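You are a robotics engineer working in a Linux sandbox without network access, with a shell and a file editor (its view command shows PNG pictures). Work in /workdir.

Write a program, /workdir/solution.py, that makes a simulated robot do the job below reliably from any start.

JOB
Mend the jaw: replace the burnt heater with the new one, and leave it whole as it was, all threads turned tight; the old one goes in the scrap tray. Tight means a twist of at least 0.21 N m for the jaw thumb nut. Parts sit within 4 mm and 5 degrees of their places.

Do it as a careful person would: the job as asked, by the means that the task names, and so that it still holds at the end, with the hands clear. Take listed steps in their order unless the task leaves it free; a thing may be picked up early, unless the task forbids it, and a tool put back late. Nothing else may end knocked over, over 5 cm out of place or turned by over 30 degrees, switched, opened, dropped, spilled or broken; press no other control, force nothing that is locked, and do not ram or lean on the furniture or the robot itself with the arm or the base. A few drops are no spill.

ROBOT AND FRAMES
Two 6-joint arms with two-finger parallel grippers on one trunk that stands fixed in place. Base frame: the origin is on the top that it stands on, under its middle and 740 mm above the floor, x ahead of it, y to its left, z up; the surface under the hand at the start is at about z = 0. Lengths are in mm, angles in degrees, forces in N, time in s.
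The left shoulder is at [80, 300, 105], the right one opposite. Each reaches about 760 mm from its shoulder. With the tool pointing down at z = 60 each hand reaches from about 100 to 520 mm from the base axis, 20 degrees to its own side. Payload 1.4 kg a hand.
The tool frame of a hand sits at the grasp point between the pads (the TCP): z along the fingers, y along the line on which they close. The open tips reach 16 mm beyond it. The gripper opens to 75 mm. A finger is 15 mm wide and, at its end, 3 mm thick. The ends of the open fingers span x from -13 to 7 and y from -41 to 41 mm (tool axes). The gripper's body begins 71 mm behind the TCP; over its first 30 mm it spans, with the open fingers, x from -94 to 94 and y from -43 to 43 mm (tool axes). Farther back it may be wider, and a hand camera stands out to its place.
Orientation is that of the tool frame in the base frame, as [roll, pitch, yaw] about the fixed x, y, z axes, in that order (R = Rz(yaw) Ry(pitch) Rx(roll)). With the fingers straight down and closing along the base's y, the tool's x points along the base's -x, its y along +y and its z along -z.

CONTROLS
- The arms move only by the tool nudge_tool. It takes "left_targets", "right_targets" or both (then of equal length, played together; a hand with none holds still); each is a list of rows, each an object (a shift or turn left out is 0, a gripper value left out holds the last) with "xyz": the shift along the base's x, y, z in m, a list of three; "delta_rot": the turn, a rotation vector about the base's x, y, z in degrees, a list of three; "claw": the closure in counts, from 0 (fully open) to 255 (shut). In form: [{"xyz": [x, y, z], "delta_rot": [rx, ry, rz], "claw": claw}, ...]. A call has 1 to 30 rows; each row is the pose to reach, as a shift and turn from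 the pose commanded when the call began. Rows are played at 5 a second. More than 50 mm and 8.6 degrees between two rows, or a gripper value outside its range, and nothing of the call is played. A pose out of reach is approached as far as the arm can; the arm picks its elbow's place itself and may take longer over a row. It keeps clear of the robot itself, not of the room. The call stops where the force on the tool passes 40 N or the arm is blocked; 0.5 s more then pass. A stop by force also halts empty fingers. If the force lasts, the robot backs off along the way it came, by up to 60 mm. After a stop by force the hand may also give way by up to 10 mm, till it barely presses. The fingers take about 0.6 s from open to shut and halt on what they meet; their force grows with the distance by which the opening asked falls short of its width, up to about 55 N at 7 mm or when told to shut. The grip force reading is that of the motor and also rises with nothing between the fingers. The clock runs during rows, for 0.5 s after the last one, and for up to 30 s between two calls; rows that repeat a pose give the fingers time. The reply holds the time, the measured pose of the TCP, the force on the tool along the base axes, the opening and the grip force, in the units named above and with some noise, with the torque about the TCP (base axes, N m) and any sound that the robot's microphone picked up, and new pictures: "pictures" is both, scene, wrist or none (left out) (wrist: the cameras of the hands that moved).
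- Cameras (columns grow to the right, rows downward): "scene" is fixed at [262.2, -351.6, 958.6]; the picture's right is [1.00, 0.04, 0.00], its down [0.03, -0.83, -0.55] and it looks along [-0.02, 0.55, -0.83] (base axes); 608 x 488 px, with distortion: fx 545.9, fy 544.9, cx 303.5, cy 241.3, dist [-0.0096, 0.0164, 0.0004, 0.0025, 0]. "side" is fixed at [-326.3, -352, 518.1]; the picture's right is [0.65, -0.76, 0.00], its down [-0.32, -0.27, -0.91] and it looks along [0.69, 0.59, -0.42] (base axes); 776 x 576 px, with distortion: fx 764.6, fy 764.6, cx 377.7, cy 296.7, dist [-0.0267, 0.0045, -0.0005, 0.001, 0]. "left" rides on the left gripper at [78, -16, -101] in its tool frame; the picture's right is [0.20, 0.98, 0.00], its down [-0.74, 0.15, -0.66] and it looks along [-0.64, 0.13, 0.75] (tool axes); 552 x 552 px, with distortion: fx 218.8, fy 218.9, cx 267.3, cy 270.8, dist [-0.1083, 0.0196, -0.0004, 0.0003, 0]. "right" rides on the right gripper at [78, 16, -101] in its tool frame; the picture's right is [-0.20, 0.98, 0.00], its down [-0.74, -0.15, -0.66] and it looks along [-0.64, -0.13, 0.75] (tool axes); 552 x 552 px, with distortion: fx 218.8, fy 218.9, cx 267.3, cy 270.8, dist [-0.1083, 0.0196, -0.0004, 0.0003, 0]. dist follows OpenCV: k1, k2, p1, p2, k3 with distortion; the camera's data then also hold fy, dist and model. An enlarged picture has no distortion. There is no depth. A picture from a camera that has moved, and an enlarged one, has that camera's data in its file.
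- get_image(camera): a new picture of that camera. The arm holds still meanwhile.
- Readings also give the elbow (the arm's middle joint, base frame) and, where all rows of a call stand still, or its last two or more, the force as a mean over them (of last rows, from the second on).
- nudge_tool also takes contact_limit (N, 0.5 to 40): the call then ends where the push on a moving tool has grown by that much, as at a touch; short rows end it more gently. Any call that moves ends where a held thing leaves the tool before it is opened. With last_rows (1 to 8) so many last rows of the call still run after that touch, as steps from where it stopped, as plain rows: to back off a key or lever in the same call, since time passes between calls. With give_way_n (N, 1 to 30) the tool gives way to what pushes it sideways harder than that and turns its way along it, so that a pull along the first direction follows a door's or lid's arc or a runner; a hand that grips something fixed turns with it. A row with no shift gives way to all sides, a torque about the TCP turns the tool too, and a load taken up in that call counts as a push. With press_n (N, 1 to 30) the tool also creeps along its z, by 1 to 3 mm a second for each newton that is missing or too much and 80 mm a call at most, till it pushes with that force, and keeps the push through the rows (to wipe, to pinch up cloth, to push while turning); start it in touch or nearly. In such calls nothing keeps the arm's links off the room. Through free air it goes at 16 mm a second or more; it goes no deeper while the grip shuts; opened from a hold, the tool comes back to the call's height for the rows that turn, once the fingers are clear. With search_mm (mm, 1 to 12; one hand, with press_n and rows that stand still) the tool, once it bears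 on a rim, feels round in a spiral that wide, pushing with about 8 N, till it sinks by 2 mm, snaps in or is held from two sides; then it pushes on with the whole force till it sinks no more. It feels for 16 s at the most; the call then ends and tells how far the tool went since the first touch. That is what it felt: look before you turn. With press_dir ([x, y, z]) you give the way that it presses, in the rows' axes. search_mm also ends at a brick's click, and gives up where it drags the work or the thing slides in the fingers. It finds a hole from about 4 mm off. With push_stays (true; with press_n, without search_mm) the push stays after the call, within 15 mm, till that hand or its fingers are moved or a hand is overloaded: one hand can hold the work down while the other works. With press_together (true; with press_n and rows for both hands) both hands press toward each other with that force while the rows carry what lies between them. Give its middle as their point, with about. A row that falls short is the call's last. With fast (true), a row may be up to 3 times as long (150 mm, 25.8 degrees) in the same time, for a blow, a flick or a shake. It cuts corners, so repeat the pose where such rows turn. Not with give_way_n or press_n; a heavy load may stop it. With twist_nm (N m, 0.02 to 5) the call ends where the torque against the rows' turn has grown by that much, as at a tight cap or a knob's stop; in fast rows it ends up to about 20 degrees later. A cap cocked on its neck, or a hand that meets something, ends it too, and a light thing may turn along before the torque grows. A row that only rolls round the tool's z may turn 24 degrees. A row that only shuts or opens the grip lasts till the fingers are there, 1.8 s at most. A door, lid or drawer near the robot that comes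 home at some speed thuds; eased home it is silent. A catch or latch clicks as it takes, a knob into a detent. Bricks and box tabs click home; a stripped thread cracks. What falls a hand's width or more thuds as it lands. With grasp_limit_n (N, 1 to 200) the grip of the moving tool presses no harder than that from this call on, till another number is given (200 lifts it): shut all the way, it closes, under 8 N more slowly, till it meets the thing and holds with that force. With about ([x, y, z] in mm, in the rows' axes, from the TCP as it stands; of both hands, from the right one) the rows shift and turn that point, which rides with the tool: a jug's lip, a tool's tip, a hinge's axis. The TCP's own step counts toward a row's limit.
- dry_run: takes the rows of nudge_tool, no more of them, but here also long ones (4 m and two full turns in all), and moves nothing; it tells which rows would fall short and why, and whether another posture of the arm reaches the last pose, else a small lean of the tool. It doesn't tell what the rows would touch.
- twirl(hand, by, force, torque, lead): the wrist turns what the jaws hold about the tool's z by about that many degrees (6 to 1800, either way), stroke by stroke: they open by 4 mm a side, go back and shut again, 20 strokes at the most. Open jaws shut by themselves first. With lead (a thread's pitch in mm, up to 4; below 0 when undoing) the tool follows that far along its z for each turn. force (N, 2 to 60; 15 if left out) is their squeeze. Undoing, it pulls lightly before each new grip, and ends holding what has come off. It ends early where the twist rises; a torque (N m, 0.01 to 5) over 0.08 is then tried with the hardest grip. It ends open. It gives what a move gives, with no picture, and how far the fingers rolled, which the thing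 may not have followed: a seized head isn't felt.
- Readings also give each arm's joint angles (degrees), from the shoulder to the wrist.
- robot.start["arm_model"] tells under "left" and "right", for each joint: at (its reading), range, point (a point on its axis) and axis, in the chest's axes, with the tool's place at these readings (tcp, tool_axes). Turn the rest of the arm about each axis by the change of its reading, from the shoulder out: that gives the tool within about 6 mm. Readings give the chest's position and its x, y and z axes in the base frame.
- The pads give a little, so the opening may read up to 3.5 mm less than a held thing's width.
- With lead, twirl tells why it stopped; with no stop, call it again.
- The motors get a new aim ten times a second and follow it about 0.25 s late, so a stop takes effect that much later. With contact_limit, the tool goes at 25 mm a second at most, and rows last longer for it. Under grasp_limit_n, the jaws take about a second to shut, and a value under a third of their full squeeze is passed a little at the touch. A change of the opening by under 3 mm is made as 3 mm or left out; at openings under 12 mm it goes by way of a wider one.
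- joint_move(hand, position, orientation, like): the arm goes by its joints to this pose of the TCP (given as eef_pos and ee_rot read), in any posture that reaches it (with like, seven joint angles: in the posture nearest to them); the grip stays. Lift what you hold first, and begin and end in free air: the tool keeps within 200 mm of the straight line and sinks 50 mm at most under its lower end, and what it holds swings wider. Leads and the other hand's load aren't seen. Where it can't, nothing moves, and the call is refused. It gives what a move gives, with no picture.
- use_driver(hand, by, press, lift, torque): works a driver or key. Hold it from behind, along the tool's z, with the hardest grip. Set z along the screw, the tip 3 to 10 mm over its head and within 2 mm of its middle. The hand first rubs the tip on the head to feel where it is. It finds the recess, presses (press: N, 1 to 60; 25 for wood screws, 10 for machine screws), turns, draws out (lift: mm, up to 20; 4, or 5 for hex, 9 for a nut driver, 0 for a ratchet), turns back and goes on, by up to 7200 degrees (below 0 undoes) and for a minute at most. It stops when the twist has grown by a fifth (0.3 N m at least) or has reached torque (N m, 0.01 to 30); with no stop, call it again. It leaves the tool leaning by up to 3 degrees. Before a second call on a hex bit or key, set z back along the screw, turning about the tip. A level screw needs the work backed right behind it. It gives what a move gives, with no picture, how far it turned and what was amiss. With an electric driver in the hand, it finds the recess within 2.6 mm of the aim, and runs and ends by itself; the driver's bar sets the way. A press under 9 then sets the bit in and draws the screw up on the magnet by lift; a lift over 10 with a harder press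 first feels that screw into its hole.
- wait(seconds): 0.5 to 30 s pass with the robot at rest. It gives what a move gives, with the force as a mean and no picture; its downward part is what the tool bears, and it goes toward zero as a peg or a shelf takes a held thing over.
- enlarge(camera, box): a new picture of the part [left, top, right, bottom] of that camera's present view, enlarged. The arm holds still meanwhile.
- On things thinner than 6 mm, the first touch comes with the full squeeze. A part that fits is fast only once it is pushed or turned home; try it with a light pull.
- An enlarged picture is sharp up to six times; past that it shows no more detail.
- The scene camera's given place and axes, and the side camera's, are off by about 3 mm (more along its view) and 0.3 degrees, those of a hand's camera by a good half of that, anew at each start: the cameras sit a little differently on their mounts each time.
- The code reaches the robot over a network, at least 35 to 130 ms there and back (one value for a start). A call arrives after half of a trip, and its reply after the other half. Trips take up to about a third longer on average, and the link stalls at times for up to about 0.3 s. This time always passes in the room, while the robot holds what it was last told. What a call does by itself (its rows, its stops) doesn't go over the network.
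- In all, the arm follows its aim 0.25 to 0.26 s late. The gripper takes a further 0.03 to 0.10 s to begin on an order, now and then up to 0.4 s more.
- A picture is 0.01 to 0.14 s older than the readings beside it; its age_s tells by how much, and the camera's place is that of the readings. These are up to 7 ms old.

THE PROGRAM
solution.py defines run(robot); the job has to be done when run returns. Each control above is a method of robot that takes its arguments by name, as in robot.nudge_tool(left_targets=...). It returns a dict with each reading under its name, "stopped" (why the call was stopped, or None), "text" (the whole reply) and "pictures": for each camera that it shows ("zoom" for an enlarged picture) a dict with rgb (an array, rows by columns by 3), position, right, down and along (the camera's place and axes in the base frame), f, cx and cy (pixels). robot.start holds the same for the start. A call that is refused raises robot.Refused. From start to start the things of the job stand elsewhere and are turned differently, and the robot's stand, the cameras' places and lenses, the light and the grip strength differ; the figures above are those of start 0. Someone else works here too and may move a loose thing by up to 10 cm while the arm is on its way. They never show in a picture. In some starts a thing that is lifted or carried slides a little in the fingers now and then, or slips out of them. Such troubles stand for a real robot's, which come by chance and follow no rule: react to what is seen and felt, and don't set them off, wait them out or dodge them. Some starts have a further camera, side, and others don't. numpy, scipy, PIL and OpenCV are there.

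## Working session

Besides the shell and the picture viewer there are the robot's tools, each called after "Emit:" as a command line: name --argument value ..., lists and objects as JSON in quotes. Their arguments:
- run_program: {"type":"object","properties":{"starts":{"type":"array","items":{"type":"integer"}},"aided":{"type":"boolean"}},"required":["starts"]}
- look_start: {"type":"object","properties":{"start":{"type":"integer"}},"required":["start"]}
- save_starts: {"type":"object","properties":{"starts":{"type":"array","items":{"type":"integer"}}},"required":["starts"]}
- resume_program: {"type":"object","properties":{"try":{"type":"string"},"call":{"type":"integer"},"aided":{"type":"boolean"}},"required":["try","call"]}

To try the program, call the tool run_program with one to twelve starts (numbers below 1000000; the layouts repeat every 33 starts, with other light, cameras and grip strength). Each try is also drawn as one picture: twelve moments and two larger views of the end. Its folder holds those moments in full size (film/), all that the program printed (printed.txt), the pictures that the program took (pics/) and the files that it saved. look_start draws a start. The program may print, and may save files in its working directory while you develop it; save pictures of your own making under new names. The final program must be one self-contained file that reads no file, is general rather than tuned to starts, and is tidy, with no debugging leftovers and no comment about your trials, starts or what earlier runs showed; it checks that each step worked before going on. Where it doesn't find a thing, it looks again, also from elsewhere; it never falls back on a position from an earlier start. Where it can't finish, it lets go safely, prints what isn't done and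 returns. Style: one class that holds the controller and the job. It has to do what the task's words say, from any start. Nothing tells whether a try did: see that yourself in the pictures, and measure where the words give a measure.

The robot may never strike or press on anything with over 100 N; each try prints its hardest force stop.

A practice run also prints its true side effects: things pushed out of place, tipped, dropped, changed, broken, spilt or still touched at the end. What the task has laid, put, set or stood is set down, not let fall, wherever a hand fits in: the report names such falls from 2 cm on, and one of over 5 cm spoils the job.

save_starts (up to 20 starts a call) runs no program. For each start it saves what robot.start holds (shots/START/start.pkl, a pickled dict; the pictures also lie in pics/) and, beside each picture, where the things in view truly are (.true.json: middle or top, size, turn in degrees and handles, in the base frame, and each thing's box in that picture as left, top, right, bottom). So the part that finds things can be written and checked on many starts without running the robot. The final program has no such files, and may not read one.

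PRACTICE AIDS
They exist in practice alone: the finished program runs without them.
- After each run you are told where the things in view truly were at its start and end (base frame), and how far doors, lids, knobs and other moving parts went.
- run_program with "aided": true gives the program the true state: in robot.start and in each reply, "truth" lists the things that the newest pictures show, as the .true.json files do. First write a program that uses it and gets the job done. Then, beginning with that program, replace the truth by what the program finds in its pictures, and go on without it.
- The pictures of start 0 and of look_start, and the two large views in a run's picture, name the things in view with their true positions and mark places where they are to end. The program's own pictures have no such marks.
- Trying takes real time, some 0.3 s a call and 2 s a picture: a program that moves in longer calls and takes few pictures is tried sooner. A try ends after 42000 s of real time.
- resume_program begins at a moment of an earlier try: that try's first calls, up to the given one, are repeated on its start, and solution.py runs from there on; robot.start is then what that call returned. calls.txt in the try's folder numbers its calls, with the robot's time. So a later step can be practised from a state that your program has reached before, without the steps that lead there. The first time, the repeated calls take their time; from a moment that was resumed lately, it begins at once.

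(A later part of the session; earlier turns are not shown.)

```bash
cd /workdir && cat src/3_things.py src/4_vision.py
```

```text
# ------------------------------------------------------------------------------------------------ the things

PAD = np.array([0.0, 0.0, 9.0])  # the place between the finger tips that takes hold of a thing, in the tool's axes
STUDS = {'first nut': (45, 20), 'second nut': (-45, -20)}
GROOVE_Z, BAR_Z, NUT_Z, STUD_TOP = 49.3, 50, 64, 73
PITCH = 1.25


def finger(side):
    levels = ((13.7, -4.7, 0, 2.5), (-1.7, -18.6, 0, 5.3), (-14.8, -30.2, 0.9, 7.8), (-52.3, -64.2, 3.2, 23.9),
              (-72, -70, 4, 25))
    sections = [np.array([(x, side * y, z) for x, y in rectangle((back, 6.6), (inner, outer))])
                for z, back, inner, outer in levels]
    return union(*map(taper, sections, sections[1:], (1, 1, 1, 0)))


FINGERS = {side: finger(side) for side in (-1, 1)}
WRIST = union(box((-94, 14), (-55, 55), (-100, -68), weight=0), box((-110, 5), (-45, 45), (-220, -100), weight=0))
CAMERA = box((60, 105), (-35, 35), (-135, -88), weight=0)


def hand_shape(opening):
    """The fingers and the wrist, in the tool's axes."""
    return union(WRIST, *(placed(shape, pose((0, side * opening / 2, 0))) for side, shape in FINGERS.items()))


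def hand_pose(point, yaw, lean=0):
    """The hand with its pads at this point, facing that way, its fingers pointing down or leaning ahead."""
    return pose(point, yaw * UP) @ pose(turn=(0, 180 - lean, 0)) @ pose(-PAD)


def centred(T):
    """A part's pose in the tool's axes, once the flat pads have drawn it to their middle and squared it up."""
    y, z = np.array([0, math.copysign(1, T[1, 1]), 0]), T[:3, 2] * (1, 0, 1)
    return framed(T[:3, 3] * (1, 0, 1), [np.cross(y, z) / norm(z), y, z / norm(z)])


def lattice(xs, ys, z):
    return np.array([(x, y, z) for x in xs for y in ys], float)


def spots(colour, xs, ys, z):
    return colour, lattice(xs, ys, z)


def ring(colour, outline, z):
    return colour, np.c_[outline, np.full(len(outline), z)]


def ground(outline):
    return [ring('table', outline, 0)]


# A kind of thing has its shape, patches of colour that tell it from others, a border round it where the table
# shows, and the ways in which it may lie on the table. One that may lean on others has feet, and tilts to be tried.
Kind = namedtuple('Kind', 'shape patches border ways feet tilts',
                  defaults=[(pose(), pose(turn=180 * UP)), np.zeros((1, 3)), [(0, 0, 0)]])

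JAW = Kind(
    union(box((-99.9, 99.9), (-44.9, 44.9), (0, 6.9), rims=(0.3, 1)),
          *(mark(circle((x, y), 7.5), 9.25) for x in (-89, 89) for y in (-34, 34)),
          mark(rectangle((-30.2, 30.2), (-45, -35.5)), 8),
          box((-74.9, 74.9), (-30, 30), (16, 38.2), rims=(1, 0)),
          box((-74.9, 74.9), (-34.1, -30), (17, 38.7), weight=0.4),
          *(edges_of(box(xs, (-30, 30), (38.2, 49.3), rims=(0.2, 1))) for xs in ((-74.9, -15.1), (15.1, 74.9))),
          *(box(xs, ys, (38.2, 49.3), weight=0) for xs in ((-74.9, -15.1), (15.1, 74.9))
            for ys in ((-30, -6.7), (6.7, 30))), box((-74.9, -57.5), (-30, 30), (38.2, 49.3), weight=0),
          *(box(xs, (-7, 7), (38.2, 42.7), weight=0) for xs in ((-58, -15.1), (15.1, 74.9))),
          *(rod(stud, 3.85, 2, (49.3, STUD_TOP), rims=(0.3, 0.5)) for stud in STUDS.values())),
    [spots('blue', (-90, 90), (-18, 0, 18), 7), spots('blue', (-65, -45, 45, 65), (-40, 40), 7)],
    ground(rounded((114, 59), 45)))

BAR = Kind(
    union(box((-70, 70), (-29, 29), (0, 14)), box((-17.5, 17.5), (-6.2, 6.2), (14, 29), weight=0.3),
          *(mark(circle(stud, 4.6), 14, weight=0.5) for stud in STUDS.values())),
    [spots('pale', (-60, -30, 0, 30, 60), (-20, 0, 20), 14)], ground(rounded((84, 44), 25)), [pose()],
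    lattice(np.linspace(-68, 68, 18), np.linspace(-27, 27, 8), 0),
    lattice((0, -12, 12, -24, 24, -36, 36, -48, 48), (0, -12, 12, -24, 24), 0))

NUT_SHAPE = union(rod((0, 0), 13.7, 2, (19, 29.5)), rod((0, 0), 7.75, 2, (0, 19)),
                  mark(circle((0, 0), 4.25), 29.5), mark(circle((0, 0), 4.25), 0, facing=-UP))
ON_SIDE, TOPPLING = 72.6, 108  # a nut's tilt when it lies on its side, and one from which it falls on its side
NUT = Kind(NUT_SHAPE, [ring('brass', circle((0, 0), 9, 10), 29)], ground(circle((0, 0), 30, 12)),
           [pose(), grounded(NUT_SHAPE, (0, 180, 0)),
            *(pose(turn=yaw * UP) @ grounded(NUT_SHAPE, (0, ON_SIDE, 0)) for yaw in range(0, 360, 24))])

HEATER = union(rod((0, 0), 6.05, 0, (-56.3, 76.6)), rod((0, 0), 9.4, 0, (76.6, 96.7)), rod((0, 0), 2.2, 0, (96.7, 106)))
LYING = (ground(rounded((100, 20), 15) + (25, 0)), [pose(turn=yaw * UP) @ pose((-20, 0, 7)) for yaw in (0, 180)],
         lattice(range(-76, 77, 4), (0,), 0), lattice((0,), sorted(range(-36, 37, 6), key=abs), 0))
OLD_HEATER = Kind(HEATER, [spots('dark', range(-50, 95, 10), (0,), 0)], *LYING)
NEW_HEATER = Kind(HEATER, [spots('pale', range(-50, 75, 20), (0,), 3), spots('pale', (83, 92), (-4, 4), 5)], *LYING)

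REST = Kind(
    union(box((-73.7, 73.7), (-27.3, 27.3), (0, 5), rims=(0.3, 1)),
          mark(circle((63.5, -18), 7.06), 7.3), mark(circle((-63.5, 18), 7.06), 7.3),
          mark(rectangle((-34.4, 35), (-25, -13.65)), 5.9),
          *(box(xs, ys, (5, 27.2), weight=0.3) for xs in ((-48.7, -39.1), (49.75, 59))
            for ys in ((-11.3, -4.65), (9.65, 16.3))),
          *(box(xs, (-5, 10), (5, 18.5), weight=0) for xs in ((-48.7, -39.1), (49.75, 59)))),
    [spots('blue', range(-45, 70, 18), (21,), 5), spots('blue', (-67, -55, -43, 45), (-20,), 5),
     spots('pale', (-28, -10, 10, 28), (-19,), 6)], ground(rounded((90, 42), 35)))
ON_REST = pose((-8, 1.5, 25))

TRAY = Kind(
    union(edges_of(prism(rounded((105, 55), 12), 2, (0, 35), creases=False)),
          box((-100, 100), (-50, 50), (0.5, 4), weight=0),
          *(box((-98, 98), ys, (0.5, 34.5), weight=0) for ys in ((-54, -50), (50, 54))),
          *(box(xs, (-48, 48), (0.5, 34.5), weight=0) for xs in ((-104, -100), (100, 104)))),
    [spots('red', range(-99, 100, 33), (-49, 0, 49), z) for z in (4, 32)], [])

KINDS = {'jaw': JAW, 'bar': BAR, 'first nut': NUT, 'second nut': NUT, 'burnt heater': OLD_HEATER,
         'new heater': NEW_HEATER, 'rest': REST, 'tray': TRAY}

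CLOSED_JAW = Kind(
    union(JAW.shape, placed(BAR.shape, pose(BAR_Z * UP)), placed(HEATER, pose(GROOVE_Z * UP)),
          *(placed(NUT.shape, pose((*stud, NUT_Z))) for stud in STUDS.values())),
    JAW.patches + [spots('pale', (-60, -20, 20, 60), (-12, 12), NUT_Z)]
    + [ring('brass', circle(stud, 8, 5), NUT_Z + 29) for stud in STUDS.values()], JAW.border)
FULL_REST = REST._replace(shape=union(REST.shape, placed(HEATER, ON_REST)))

# the room behind the jaw, where the leaflet stands
KEEP_OUT = prism(np.array([(75, 0), (400, 0), (400, 265), (170, 265)], float), 0, (-400, 400), weight=0)

# the robot's own trunk and the feet of its arms
TRUNK = union(rod((0, 0), 52, 2, (0, 90), weight=0), rod((0, 0), 28, 2, (90, 400), weight=0),
              *(rod((60, y), 50, 2, (0, 140), weight=0) for y in (-300, 300)))


# ------------------------------------------------------------------------------------------------ pictures

# support is the share of the visible outline that lies on edges in the picture, length how much of it shows,
# and firm the inverse covariance of the shift and turn in the shape's own axes.
Fit = namedtuple('Fit', 'pose support length firm')
CELL = 4  # the mesh, in mm, on which places are tried


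def picture_of(data, camera):
    """A picture with its lens and the pose of its camera."""
    rgb = np.ascontiguousarray(data['rgb'][:, :, :3])
    return SimpleNamespace(rgb=rgb, tones=tones_of(rgb), pose=camera, size=np.array(rgb.shape[1::-1]),
                           focal=np.array([data['f'], data.get('fy', data['f'])], float),
                           centre=np.array([data['cx'], data['cy']], float), dist=data.get('dist', (0,) * 5))


def camera_of(data):
    return framed(data['position'], [data[axis] for axis in ('right', 'down', 'along')])


def tones_of(rgb):
    return np.log(cv2.GaussianBlur(rgb.astype(np.float32), (0, 0), 0.7) + 50)


def shrunk(picture, factor):
    size = np.round(picture.size / factor).astype(int)
    rgb, scale = cv2.resize(picture.rgb, tuple(size), interpolation=cv2.INTER_AREA), size / picture.size
    return SimpleNamespace(rgb=rgb, tones=tones_of(rgb), pose=picture.pose, size=size, focal=picture.focal * scale,
                           centre=(picture.centre + 0.5) * scale - 0.5, dist=picture.dist)


def project(picture, points):
    """The pixels of points in the base frame; what is behind the camera lands far outside."""
    points = apply(inv(picture.pose), points)
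    flat = points[..., :2] / np.maximum(points[..., 2:], 1e-3)
    x, y = flat[..., 0], flat[..., 1]
    k1, k2, p1, p2, k3 = picture.dist
    r2 = np.minimum(x * x + y * y, 6)
    skew = np.stack([2 * p1 * x * y + p2 * (r2 + 2 * x * x), p1 * (r2 + 2 * y * y) + 2 * p2 * x * y], axis=-1)
    bent = flat * (1 + r2 * (k1 + r2 * (k2 + r2 * k3)))[..., None] + np.clip(skew, -0.1, 0.1)
    return np.clip(bent * picture.focal + picture.centre, -1e4, 1e4)


def inside(picture, pixels, margin=3):
    return ((pixels > margin) & (pixels < picture.size - 1 - margin)).all(axis=-1)


def sample(image, pixels, border=cv2.BORDER_REPLICATE):
    return cv2.remap(image, pixels.astype(np.float32), None, cv2.INTER_LINEAR, borderMode=border)


def colours_of(picture):
    """For each named colour a map: 1 where it shows, 0 where it is too dark to tell, else negative."""
    hue, saturation, value = cv2.split(cv2.cvtColor(cv2.GaussianBlur(picture.rgb, (0, 0), 0.6), cv2.COLOR_RGB2HSV))
    dark = value < 45
    shown = {'table': (hue > 55) & (hue < 96) & (saturation > 55) & (value > 30),
             'blue': (hue > 96) & (hue < 128) & (saturation > 90) & (value > 30),
             'red': ((hue < 7) | (hue > 170)) & (saturation > 140) & ~dark,
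             'brass': (hue > 7) & (hue < 56) & (saturation > np.where(hue < 33, 145, 190)) & (value > 22),
             'pale': (saturation < 85) & (value > 95),
             'dark': (value < 70) & ((hue < 45) | (hue > 110) | (value < 25))}
    return {name: np.where(mask, 1, np.where(dark, 0, -0.5)).astype(np.float32) for name, mask in shown.items()}


def resting(relief, rim, feet, turns):
    """For a thing turned in one of these ways over each inner cell of a relief: the lowest way, and its height."""
    side = len(relief) - 2 * rim
    heights = np.array([reduce(np.maximum, (relief[i:i + side, j:j + side] - drop for i, j, drop in cells))
                        for cells in (np.round(apply(turn, feet) / (CELL, CELL, 1)).astype(np.int16) + np.int16(
                            [rim, rim, 0]) for turn in turns)])
    return heights.argmin(axis=0), heights.min(axis=0)


def scan(picture, kind, things, middle, reach, count=4):
    """Where round middle a thing's colours match best, as it would rest on the table or on the things, with scores."""
    patches = [(colour, apply(kind.ways[0], points)) for colour, points in kind.patches + kind.border]
    rim = int(max(np.abs(points[:, :2]).max() for _, points in patches) * 1.5 / CELL) + 1
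    line = np.arange(-(reach // CELL) - rim, reach // CELL + rim + 1) * CELL
    space = np.stack(np.meshgrid(line + middle[0], line + middle[1], np.arange(0, 112, CELL), indexing='ij'), axis=-1)
    table = space[:, :, 0].reshape(-1, 3)
    relief = np.maximum(300 - free_run(things, table + 300 * UP, table), 0).reshape(len(line), -1).astype(np.int16)
    colours, pixels = colours_of(picture), project(picture, space).reshape(len(line), -1, 2)
    shown = {colour: sample(cv2.blur(colours[colour], (3, 3)), pixels, cv2.BORDER_CONSTANT).reshape(space.shape[:3])
             for colour, _ in patches}
    if 'table' in shown:  # next to other things, any colour but the thing's own will do for its border
        crowded = cv2.dilate(np.uint8((relief > 0) & (relief < 70)), np.ones((15, 15))) > 0
        shown['table'][crowded] = np.maximum(shown['table'], -shown[patches[0][0]])[crowded]
    cells = np.mgrid[rim:len(line) - rim, rim:len(line) - rim]
    best, poses = np.full(cells[0].shape, -1.0), np.zeros((*cells[0].shape, 4, 4))
    for yaw in range(0, 360, 6):
        turns = np.array([pose(turn=yaw * UP) @ pose(turn=tilt) for tilt in kind.tilts])
        tilt, height = resting(relief, rim, kind.feet, turns)
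        score = -2.0 * (height > 76)
        for colour, points in patches:
            for offsets in np.round(np.einsum('tij,pj->pit', turns[:, :3, :3], points) / CELL).astype(int):
                i, j, k = offsets[:, tilt] + (*cells, (height + CELL // 2) // CELL)
                score += shown[colour][i, j, np.clip(k, 0, space.shape[2] - 1)] / len(points) / len(patches)
        better = score > best
        best[better], poses[better] = score[better], turns[tilt[better]]
        poses[better, :3, 3] = space[rim:-rim, rim:-rim, 0][better] + np.outer(height[better], UP)
    for _ in range(count):
        i, j = np.unravel_index(best.argmax(), best.shape)
        yield best[i, j], poses[i, j]
        cv2.circle(best, (int(j), int(i)), max(rim // 4, 5), -1, -1)


def likeness(picture, patches, T, others):
    """The share of the patches in view that have their colour, or are too dark to tell."""
    colours, seen = colours_of(picture), []
    for colour, points in patches:
        points = apply(T, points)
        pixels = project(picture, points)
        pixels = pixels[inside(picture, pixels) & ~hidden_by(others, points, picture.pose[:3, 3])].astype(int)
        seen += list(colours[colour][pixels[:, 1], pixels[:, 0]])
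    return float(np.mean(np.array(seen) >= 0)) if seen else 1.0


def outline(picture, shape, T, others):
    """The edge points that show: where they are on the shape, their pixels, directions across, and weights."""
    eye, rows = apply(inv(T), picture.pose[:3, 3]), shape.edges
    front1, front2 = (((eye - rows[:, :3]) * rows[:, k:k + 3]).sum(1) > 0 for k in (6, 9))
    rows = rows[((front1 != front2) | (front1 & (rows[:, 12] > 0))) & (rows[:, 13] > 0)]
    rows = rows[inside(picture, project(picture, apply(T, rows[:, :3])))]
    rows = rows[~hidden_by(others, apply(T, rows[:, :3]), picture.pose[:3, 3])]
    rows = rows[~hidden_by(shape, rows[:, :3], eye)]
    pixels = project(picture, apply(T, rows[:, :3]))
    along = project(picture, apply(T, rows[:, :3] + rows[:, 3:6] * rows[:, 14:])) - pixels
    length = np.linalg.norm(along, axis=1) + 1e-9
    return rows[:, :3], pixels, along[:, ::-1] * (1, -1) / length[:, None], rows[:, 13] * np.minimum(length, 6) / 4


def colour_steps(picture, pixels, across, reach):
    """Offsets and strengths of the steps in colour on short lines across an outline."""
    offsets = np.arange(-reach - 2, reach + 3)
    lines = pixels[:, None] + offsets[None, :, None] * across[:, None]
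    profile = sum(sample(picture.tones, lines + k * across[:, None, ::-1] * (1, -1)) for k in (-1.5, 0, 1.5)) / 3
    slope = np.linalg.norm(profile[:, 2:] - profile[:, :-2], axis=2)
    before, here, after = slope[:, :-2], slope[:, 1:-1], slope[:, 2:]
    peak = (here >= before) & (here > after)
    exact = offsets[2:-2] + np.where(peak, 0.5 * (before - after) / np.minimum(before - 2 * here + after, -1e-9), 0)
    return exact, np.where(peak, here ** 2 / (here ** 2 + 0.15 ** 2), 0)


def ridges_of(picture):
    """For each of eight directions, a blurred map of the edges that face that way."""
    smooth = cv2.GaussianBlur(picture.tones, (0, 0), 0.8)
    dx, dy = (cv2.Sobel(smooth, cv2.CV_32F, *order, scale=0.25) for order in ((1, 0), (0, 1)))
    xx, yy, xy = (dx * dx).sum(2), (dy * dy).sum(2), (dx * dy).sum(2)
    strength = (xx + yy) / (cv2.GaussianBlur(xx + yy, (0, 0), 2.5) * 2 + 0.12 ** 2)
    angle = np.arctan2(2 * xy, xx - yy)
    ridges = np.array([cv2.GaussianBlur(strength * np.exp(4 * (np.cos(angle - k * math.pi / 4) - 1)), (0, 0), 1.6)
                       for k in range(8)])
    return ridges - 0.6 * ridges.mean(axis=0)


def refine(picture, shape, T, guess, spread, others, widths=(4, 3, 2, 1.4, 1, 1)):
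    """Draws a shape from pose T onto the nearest edges; spread is how far from guess it may be, in its own axes."""
    middle, spread = pose(middle_of(shape)), np.asarray(spread, float)
    for width in widths:
        points, pixels, across, weight = outline(picture, shape, T, others)
        if len(points) < 8:
            return Fit(T, 0.0, 0.0, np.diag(spread ** -2))
        offset, strength = colour_steps(picture, pixels, across, int(3 * width + 1))
        nudged = (T @ middle @ pose(*np.split(step, 2)) @ inv(middle) for step in np.eye(6) / 100)
        slopes = np.stack([((project(picture, apply(U, points)) - pixels) * across).sum(1) * 100 for U in nudged], 1)
        away, step, rows = gap(np.eye(4), inv(guess @ middle) @ T @ middle), np.zeros(6), np.arange(len(points))
        for _ in range(6):
            match = strength * np.exp(-0.5 * ((offset - (slopes @ step)[:, None]) / width) ** 2)
            best = match.argmax(axis=1)
            trust = weight * match[rows, best] / (4 * width ** 2)
            firm = slopes.T @ (slopes * trust[:, None]) + np.diag(spread ** -2)
            step = np.linalg.solve(firm, slopes.T @ (trust * offset[rows, best]) - away / spread ** 2)
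        T = T @ middle @ pose(*np.split(step, 2)) @ inv(middle)
    return Fit(T, float(weight @ match[rows, best] / weight.sum()), weight.sum(), firm)


def merit(fit):
    return fit.support * fit.length ** 0.4


def fit_shape(picture, shape, guess, slack, spread, others=NOTHING):
    """Slides a shape's outline over the picture by up to slack mm, and refines the best places."""
    eye, middle = picture.pose[:3, 3], apply(guess, middle_of(shape))
    view = (middle - eye) / norm(middle - eye)
    per_mm = picture.focal[0] / max((middle - eye) @ picture.pose[:3, 2], 30)
    coarse = shrunk(picture, np.clip(slack * per_mm / 16, 1, 3))
    per_mm *= coarse.size[0] / picture.size[0]
    reach = int(slack * per_mm) + 2
    points, _, across, weight = (part[::len(part) // 350 + 1] for part in outline(coarse, shape, guess, others))
    ridges = np.pad(ridges_of(coarse), ((0, 0), (2 * reach,) * 2, (2 * reach,) * 2))
    ways = np.round(np.arctan2(across[:, 1], across[:, 0]) * 8 / math.pi).astype(int) % 8
    places = []
    for turn, depth in itertools.product((0, -3, 3) if slack > 9 else (0,), (0, -0.5, 0.5) if len(points) else ()):
        trial = pose(middle + view * depth * slack, view * turn) @ pose(-middle) @ guess
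        corners = np.clip(project(coarse, apply(trial, points)).round().astype(int) + reach,
                          0, coarse.size + 2 * reach - 1)
        score = sum(w * ridges[k, v:v + 2 * reach + 1, u:u + 2 * reach + 1]
                    for (u, v), k, w in zip(corners, ways, weight))
        tops = sorted(np.argwhere(score == cv2.dilate(score, np.ones((7, 7)))), key=lambda top: -score[tuple(top)])
        places += [(score[v, u], pose(picture.pose[:3, :2] @ (u - reach, v - reach) / per_mm) @ trial)
                   for v, u in tops[:2]]
    starts = [guess] + [trial for _, trial in sorted(places, key=lambda place: -place[0])[:3]]
    fits = [refine(coarse, shape, T, guess, spread, others, (3, 2, 1.4, 1)) for T in starts]
    return max((refine(picture, shape, fit.pose, guess, spread, others, (2.5, 1.6, 1, 1))
                for fit in fits if merit(fit) >= 0.85 * max(map(merit, fits))), key=merit)


def zoom_box(picture, shape, T, slack):
    """The part of a picture that holds the shape and some room round it, or None if it is out of view."""
    points = apply(T, shape.edges[::4, :3])
    pixels = project(picture, points)
    keep = inside(picture, pixels)
    if keep.mean() < 0.25:
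        return None
    per_mm = picture.focal[0] / np.linalg.norm(points[keep] - picture.pose[:3, 3], axis=1)[:, None]
    low, high = (pixels[keep] - slack * per_mm - 4).min(axis=0), (pixels[keep] + slack * per_mm + 4).max(axis=0)
    half = np.minimum(max((high - low).max() / 2, 60 * per_mm.mean(), 45), picture.size / 2)
    middle = np.clip((low + high) / 2, half, picture.size - half)
    return [int(side) for side in (*(middle - half), *(middle + half))]
```

```bash
cd /workdir && cat src/5_arm.py && sed -n 1,330p src/6_job.py
```

```text
# ------------------------------------------------------------------------------------------------ the arm

# How far off the readings may be: the joints' zeros, their sag, the place and heading of the arm's foot,
# the seat of the hand, and last the play that changes from one pose to the next.
ERROR_SPREAD = np.r_[[2] * 6, [1.5] * 4, 7, 7, 3, 0.5, [0.6] * 3, [0.25] * 3, [0.6] * 3, [0.2] * 3]


def arm_of(start, hand):
    model, chest = start['arm_model'][hand], framed(start['chest position'], start['chest axes'])
    used = np.flatnonzero(np.linalg.norm(model['axis'], axis=1) > 0.5)
    at, limits, axes, points = (np.array(model[key], float)[used] for key in ('at', 'range', 'axis', 'point'))
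    limits[2, 0] = max(limits[2, 0], 28)  # the elbow is never stretched out
    return SimpleNamespace(used=used, at=at, limits=limits, axes=axes @ chest[:3, :3].T, points=apply(chest, points),
                           tool=chest @ framed(model['tcp'], model['tool_axes']))


def reading_of(readings, hand):
    turn = Rotation.from_euler('xyz', readings[f'{hand}_ee_rot'], degrees=True)
    return pose(readings[f'{hand}_eef_pos'], turn.as_rotvec(degrees=True))


def forward(arm, angles):
    """The tool's pose at these joint angles, and its shift and turn for a degree of each joint."""
    T, axes, points = np.eye(4), [], []
    for axis, point, angle in zip(arm.axes, arm.points, angles - arm.at):
        axes.append(T[:3, :3] @ axis)
        points.append(apply(T, point))
        T = T @ pose(point, axis * angle) @ pose(-point)
    T = T @ arm.tool
    return T, np.vstack([np.radians(np.cross(axes, T[:3, 3] - points)).T, np.transpose(axes)])


def outward(arm, T):
    """The bearing of a pose from the arm's foot."""
    return bearing(T[:3, 3] - arm.points[0])


def heading(arm, T):
    """Which way the hand faces, counted on from straight outward so that the wrist can follow."""
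    return outward(arm, T) + wrap(bearing(T[:, 1]) - 90 - outward(arm, T))


def inverse(arm, target):
    """The joint angles for this pose, and how many degrees they keep from their limits (below zero: out of reach)."""
    angles = arm.at.copy()
    swing = outward(arm, target) - outward(arm, arm.tool)
    angles[0] += swing * arm.axes[0, 2]
    angles[5] += (heading(arm, target) - heading(arm, arm.tool) - swing) * arm.axes[5, 2]
    for _ in range(12):
        T, slopes = forward(arm, angles)
        miss = gap(T, target)
        if norm(miss) < 0.3:
            return angles, float(np.minimum(angles - arm.limits[:, 0], arm.limits[:, 1] - angles).min())
        step = np.linalg.solve(slopes.T @ slopes + 1e-3 * np.eye(6), slopes.T @ miss)
        angles = angles + step * min(1, 30 / np.abs(step).max())
    return angles, -90.0


def error_terms(arm, angles):
    """How each of the unknown errors shifts and turns the true hand away from its reading."""
    T, slopes = forward(arm, angles)
    weight_at = T[:3, :3] @ (-44, 0, -130)
    load = -np.degrees(slopes[2] + np.radians(np.cross(slopes[3:].T, weight_at))[:, 2]) / 300
    swivel = np.r_[np.radians(np.cross(UP, T[:3, 3] - arm.tool[:3, 3])), UP]
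    return np.column_stack([slopes, (slopes * load)[:, 1:5], np.eye(6)[:, :3], swivel,
                            np.kron(np.eye(2), T[:3, :3]), np.eye(6)])


def between(arm, start, end, mm, degrees):
    """Poses on the way from start to end, at most so far apart, with the wrist rolling the way that it can."""
    roll = (heading(arm, end) - heading(arm, start)) * UP
    rest = gap(stepped(start, np.r_[0, 0, 0, roll]), end)
    count = math.ceil(max(norm(rest[:3]) / mm, (norm(roll) + norm(rest[3:])) / degrees, 1e-6))
    return [stepped(stepped(start, np.r_[0, 0, 0, roll] * k / count), rest * k / count) for k in range(1, count + 1)]


# ------------------------------------------------------------------------------------------------ the job

HANDS = ('left', 'right')
LEVEL = (20, 20, 1.5, 0.4, 0.4, 12)  # how free a thing on the table is in a picture from afar
STROKE = 210  # how far the wrist turns a nut in one grip
LOOSE = 7  # how high over its seat a nut stands on the tip of its stud
TIGHT = 0.3  # the twist in N m that counts as tight, with room for the wrist's own friction

# How each loose part is held: the gripped point, the width there, the opening of the fingers and their squeeze.
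Grip = namedtuple('Grip', 'point width opening squeeze')
GRIPS = {'bar': Grip((0, 0, 22.5), 13.5, 34, 50),
         **{name: Grip((-1, 0, 0), 12.2, 28, 50) for name in ('burnt heater', 'new heater')},
         **{name: Grip((0, 0, 19), 27.4, 42, 55) for name in STUDS}}


class JawMender:
    """Controls the arm and does the job. A step that has to be begun anew raises InterruptedError."""

    def __init__(self, robot):
        self.robot, self.readings = robot, robot.start
        self.lenses = {name: picture_of(data, camera_of(data)) for name, data in robot.start['pictures'].items()}
        self.mounts = {hand: inv(reading_of(robot.start, hand)) @ self.lenses[hand].pose for hand in HANDS}
        self.hand = self.arm = self.reading = None
        self.eye = np.eye(4)
        self.errors, self.doubt = np.zeros(len(ERROR_SPREAD)), np.diag(ERROR_SPREAD ** 2)
        self.places = {}
        self.held = self.in_hand = None

    # ---------------------------------------------------------------- where the hand is

    def note(self, readings):
        self.readings, self.reading = readings, reading_of(readings, self.hand)

    def opening(self):
        return self.readings[f'{self.hand}_gripper_width']

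    def terms(self):
        return error_terms(self.arm, np.array(self.readings[f'{self.hand}_joint angles'])[self.arm.used])

    def tool(self):
        """The true pose of the hand, as far as it is known."""
        return stepped(self.reading, self.terms() @ self.errors)

    def aim(self, target):
        """The reading at which the hand truly is at the target, and the joints' margin there."""
        reading = stepped(target, -self.terms() @ self.errors)
        angles, margin = inverse(self.arm, reading)
        return stepped(target, -error_terms(self.arm, angles) @ self.errors), margin

    def place_of(self, name):
        return self.tool() @ self.in_hand if name == self.held else self.places[name]

    def things(self, *but):
        """All that stands about, as one shape."""
        return union(TRUNK, *(placed(KINDS[name].shape, T) for name, T in self.places.items() if name not in but))

    def body(self, opening=None):
        """The hand with what it holds, in the tool's axes."""
        load = placed(KINDS[self.held].shape, self.in_hand) if self.held else NOTHING
        return union(hand_shape(opening or self.opening()), CAMERA, load)

    # ---------------------------------------------------------------- moving

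    def send(self, steps, claw=None, **options):
        """Plays shifts and turns counted from the present pose; tells whether the call was stopped."""
        rows = [{'xyz': list(step[:3] / 1000), 'delta_rot': list(step[3:])} for step in steps]
        if claw is not None:
            rows[0]['claw'] = round(255 * (1 - claw / 75))
        self.note(self.robot.nudge_tool(**{f'{self.hand}_targets': rows}, **options))
        if self.held and claw is None and self.opening() < GRIPS[self.held].width - 6:
            name = self.held
            self.places[name], self.held = levelled(self.place_of(name), KINDS[name].ways[0][2, 3]), None
            raise InterruptedError(f'the {name} slipped from the fingers')
        return bool(self.readings['stopped'])

    def follow(self, waypoints, mm=30, **options):
        """Moves through true poses in rows of so many mm; tells whether the arm was stopped on the way."""
        waypoints = [self.tool(), *waypoints]
        path = [T for ends in zip(waypoints, waypoints[1:]) for T in between(self.arm, *ends, mm, 7.5)]
        for first in range(0, len(path), 30):
            now = self.reading
            if self.send([gap(now, self.aim(T)[0]) for T in path[first:first + 30]], **options):
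                return True
        return False

    def settle(self, target, within=0.9):
        """Moves straight to a pose nearby and takes out what the soft joints leave over."""
        for _ in range(3):
            if norm(gap(self.tool(), target)) < within:
                break
            if self.follow([target], mm=12):
                raise InterruptedError('the hand met something')

    def leant(self, T):
        """This pose, with the fingers leaning outward by as much as the wrist needs to get there."""
        axis = pose(turn=outward(self.arm, T) * UP)[:3, 1]
        poses = (stepped(T, np.r_[0, 0, 0, -lean * axis]) for lean in range(0, 46, 3))
        return next((U for U in poses if self.aim(U)[1] > 1), T)

    def travel(self, target):
        """Goes to a pose, no higher over the things than it takes to keep clear of them."""
        start, body, things = self.tool(), self.body(), self.things()
        needed = min(14, *(clearance(placed(body, T), things) - 1 for T in (start, target)))
        for height in max(start[2, 3], target[2, 3]) + np.arange(0, 150, 10):
            ends = [raised(T, height - T[2, 3]) for T in (start, target)]
            way = [self.leant(T) for T in (ends[0], *between(self.arm, *ends, 25, 14))]
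            if all(clearance(placed(body, T), things, needed + 1) >= needed for T in way):
                break
        if self.follow([*way, target]):
            raise InterruptedError('the arm was stopped on its way')
        self.settle(target, within=2)

    def rise(self, by):
        self.follow([self.leant(raised(self.tool(), by))], mm=6)

    def lower(self, target, beyond):
        """Feels its way down to a pose and so much beyond it; tells how far above the pose it came to rest."""
        limit = 6
        for _ in range(3):
            stopped = self.follow([raised(target, -beyond)], mm=2, contact_limit=limit)
            short = self.tool()[2, 3] - target[2, 3]
            if short < (2.5 if stopped else 1.5) or (stopped and limit > 6):
                break
            limit = 10 if stopped else limit
        return short

    def roll(self, by, rise=0, rate=22, **options):
        """Turns the hand about the upright through its fingers; tells whether it was stopped."""
        start, axis = self.tool(), -self.reading[:3, 2]
        origin = self.aim(start)[0]
        for count in range(math.ceil(abs(by) / rate), 31):
            steps = np.outer(np.arange(count + 1) / count, (0, 0, rise, 0, 0, by))
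            shifts = np.array([gap(origin, self.aim(stepped(start, step))[0])[:3] for step in steps])
            if np.linalg.norm(np.diff(shifts, axis=0), axis=1).max() < 1.9:  # more, and a row is not a pure roll
                break
        return self.send(np.c_[shifts, np.outer(steps[:, 5], axis)][1:], **options)

    def open(self, width):
        if self.held:
            self.places[self.held], self.held = self.place_of(self.held), None
        self.send([np.zeros(6)], claw=width)

    def shut(self, name, squeeze=None):
        """Shuts the fingers on a part and checks by their opening that they have it."""
        grip = GRIPS[name]
        self.send([np.zeros(6)], claw=0, grasp_limit_n=squeeze or grip.squeeze)
        if abs(self.opening() - grip.width) > 3:
            raise InterruptedError(f'the fingers missed the {name}')
        self.held, self.in_hand = name, centred(inv(self.tool()) @ self.places.pop(name))

    # ---------------------------------------------------------------- looking

    def shoot(self, camera, part=None):
        if camera == self.hand:
            self.note(self.robot.wait(seconds=0.5))
        reply = self.robot.enlarge(camera=camera, box=part) if part else self.robot.get_image(camera=camera)
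        data = reply['pictures']['zoom' if part else camera]
        return picture_of(data, self.tool() @ self.eye @ self.mounts[camera] if camera == self.hand else camera_of(data))

    def zoom(self, camera, shape, T, slack):
        """An enlarged picture of a shape, or None where it would be out of view."""
        lens = self.lenses[camera]
        if camera == self.hand:
            lens.pose = self.tool() @ self.eye @ self.mounts[camera]
        part = zoom_box(lens, shape, T, slack)
        return part and self.shoot(camera, part)

    def in_the_way(self, *but):
        """All that may hide the named things from a camera."""
        if not self.hand:
            return self.things(*but)
        load = placed(KINDS[self.held].shape, self.in_hand) if self.held not in (None, *but) else NOTHING
        return union(self.things(*but), placed(union(hand_shape(self.opening()), load), self.tool()))

    def calibrate_eye(self):
        """Measures where the hand's camera truly sits, from where it sees the open fingers."""
        fingers = hand_shape(self.opening())
        picture = self.zoom(self.hand, edges_of(fingers), self.tool(), 6)
        fit = fit_shape(picture, fingers, self.tool(), 7, (5, 5, 5, 0.2, 0.2, 0.2))
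        if fit.support > 0.6:
            self.eye = inv(fit.pose) @ self.tool() @ self.eye
        return fit.support > 0.6

    def take_fix(self, slack=6, parts=('bar',)):
        """Learns from a picture of the jaw where the hand truly is; tells whether the jaw was made out."""
        jaw = self.places['jaw']
        parts = [name for name in parts if self.is_home(name)]
        landmark = union(JAW.shape, *(placed(KINDS[name].shape, inv(jaw) @ self.places[name]) for name in parts))
        picture = self.zoom(self.hand, landmark, jaw, slack + 4)
        if not picture:
            return False
        spread = np.r_[[slack] * 3, [1 + slack / 6] * 3]
        fit = fit_shape(picture, landmark, jaw, slack, spread, self.in_the_way('jaw', *parts))
        if fit.support < 0.5 or fit.length < 200:
            return False
        tool, terms = self.tool(), self.terms()
        lever = np.kron(np.eye(2), jaw[:3, :3])
        lever[:3, 3:] = np.radians(np.cross(jaw[:3, :3].T, tool[:3, 3] - apply(jaw, middle_of(landmark)))).T
        noise = lever @ np.linalg.inv(fit.firm) @ lever.T + np.diag([0.1] * 3 + [0.04] * 3) ** 2
        seen = gap(tool, jaw @ inv(fit.pose) @ tool) + self.errors[-6:]
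        self.errors[-6:] = self.doubt[-6:] = self.doubt[:, -6:] = 0
        self.doubt[-6:, -6:] = np.diag(ERROR_SPREAD[-6:] ** 2)
        gain = self.doubt @ terms.T @ np.linalg.inv(terms @ self.doubt @ terms.T + noise)
        self.errors += gain @ seen
        self.doubt -= gain @ terms @ self.doubt
        return True

    def measure(self, name, slack=5):
        """Measures a thing near the place where it is thought to be; tells whether it is there."""
        kind = KINDS[name]
        picture = self.zoom(self.hand, kind.shape, self.place_of(name), slack + 3)
        if not picture:
            return False
        if kind is NUT:
            spread = slack, slack, slack, 2, 2, 0.01
        elif kind.shape is HEATER:
            spread = (slack, 0.3, 0.03, 0.01, 0.3, 0.2) if name == self.held else (slack, slack, 0.03, 0.01, 0.02, 5)
        else:
            spread = (slack, 0.3, 1.5, 0.1, 1.5, 0.2) if name == self.held else (slack, slack, 2, 0.1, 0.2, 5)
        others = self.in_the_way(name)
        fit = fit_shape(picture, kind.shape, self.place_of(name), slack, spread, others)
        if fit.support < (0.33 if kind.shape is HEATER else 0.45) or likeness(picture, kind.patches, fit.pose, others) < 0.6:
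            return False
        if name == self.held:
            self.in_hand = inv(self.tool()) @ fit.pose
        else:
            self.places[name] = fit.pose
        return True

    def spot(self, kind, camera, middle, reach):
        """The pose of a thing on the table round middle, in a camera's view, or None."""
        others, small = self.in_the_way(), kind is NUT
        for score, place in scan(self.shoot(camera), kind.patches + kind.border, middle, reach, 2 if small else 4):
            place = raised(place, kind.ways[0][2, 3])
            free = clearance(placed(kind.shape, place), others) > -4
            picture = score > 0.25 and free and self.zoom(camera, kind.shape, place, 30)
            if picture:
                spread = LEVEL if camera not in HANDS else (25, 25, 8, 3, 3, 12)
                fit = max((fit_shape(picture, kind.shape, levelled(place) @ way, 22, spread, others)
                           for way in kind.ways), key=merit)
                if fit.support > 0.5 and likeness(picture, kind.patches, fit.pose, others) > 0.55:
                    return fit.pose
        return None

    def find(self, name, kind, middle, reach, lookouts):
        """Looks for a thing with the fixed cameras and from one look-out after another; tells whether it was seen."""
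        self.places.pop(name, None)
        fixed = [camera for camera in self.lenses if camera not in HANDS]
        for lookout in lookouts:
            if lookout is not None:
                self.travel(self.leant(lookout))
            for camera in fixed if lookout is None else [self.hand, *fixed]:
                place = self.spot(kind, camera, middle, reach)
                if place is not None:
                    self.places[name] = place
                    return True
        return False

    def lookouts(self, spots):
        """Poses for the hand's camera over these places, given in the jaw's axes, each with a turn of the hand."""
        points = [(apply(self.places['jaw'], (x, y, 150)), yaw) for x, y, yaw in spots]
        return [hand_pose(point, bearing(point - self.arm.points[0]) + yaw) for point, yaw in points]

    def find_big(self, name, kind):
        spots = ((0, 0), (-120, 25), (120, -25), (-220, 60), (220, -60), (0, 90), (0, -90))
        if not self.find(name, kind, (300, 0), 520, [None, *self.lookouts((x, -90, yaw) for x, yaw in spots)]):
            raise RuntimeError(f'the {name} was not found')
        self.places[name] = levelled(self.places[name])

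    def seek(self, name):
        """Finds a loose part again, beginning where it was last known to be."""
        if self.measure(name, 12):
            return
        last = self.places[name][:3, 3]
        x, y, _ = apply(inv(self.places['jaw']), last)
        spots = [(x + dx, np.clip(y + dy, -150, -20), yaw)
                 for dx, dy, yaw in ((0, -20, 0), (0, -20, 70), (0, -20, -70), (-110, -60, 30), (110, -60, -30))]
        if not self.find(name, KINDS[name], last, 260, self.lookouts(spots)):
            raise RuntimeError(f'the {name} is lost')

    # ---------------------------------------------------------------- picking up and putting down

    def home(self, name):
        """The pose of a part in the whole jaw."""
        return self.places['jaw'] @ pose((*STUDS[name], NUT_Z) if name in STUDS
                                         else BAR_Z * UP if name == 'bar' else GROOVE_Z * UP)

    def is_home(self, name, mm=3, degrees=3):
        if name not in self.places:
            return False
        home, place = self.home(name), self.places[name]
        axis = 2 if name in STUDS else 0
        return norm(gap(home, place)[:3]) < mm and slant(home[:3, axis], place[:3, axis]) < degrees

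    def awkwardness(self, T, body, things):
        """How tight it is for the arm and the hand at this pose and a little above it; inf if it can't be done."""
        margin = min(self.aim(T)[1], self.aim(raised(T, 30))[1])
        if margin < 2:
            return math.inf
        room = clearance(placed(body, T), things, 15)
        return math.inf if room < 0 else max(0, 15 - margin) / 2 + (15 - room) / 2

    def choose_grasp(self, name, goals):
        """The grasp, in the part's axes, that suits both its present place and one of the goals."""
        grip, here, things = GRIPS[name], self.places[name], self.things(name)
        body = union(hand_shape(grip.opening), CAMERA)
        ways = itertools.product(range(0, 360, 15), (0,)) if name in STUDS else itertools.product((0, 180), (0, 10, 20, 30))
        options = []
        for yaw, lean in ways:
            grasp = hand_pose(grip.point, yaw, lean)
            cost = self.awkwardness(here @ grasp, body, things) + lean / 8
            if name in STUDS:
                cost += abs(heading(self.arm, here @ grasp) - outward(self.arm, here)) / 60
            elif cost < math.inf:
                cost += min(self.awkwardness(goal @ grasp, body, things) + extra for extra, goal in goals)
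            options.append((cost, grasp))
        cost, grasp = min(options, key=lambda option: option[0])
        if cost == math.inf:
            raise RuntimeError(f'the {name} lies where the hand cannot take it')
        return grasp

    def choose_goal(self, goals):
        """The one of the goals for the held part that suits the arm best."""
        body, things = union(hand_shape(GRIPS[self.held].opening), CAMERA), self.things()
        best = math.inf, None
        for extra, goal in sorted(goals, key=lambda option: option[0]):
            if extra < best[0]:
                cost = extra + self.awkwardness(goal @ inv(self.in_hand), body, things)
                best = min(best, (cost, goal), key=lambda option: option[0])
        if best[1] is None:
```

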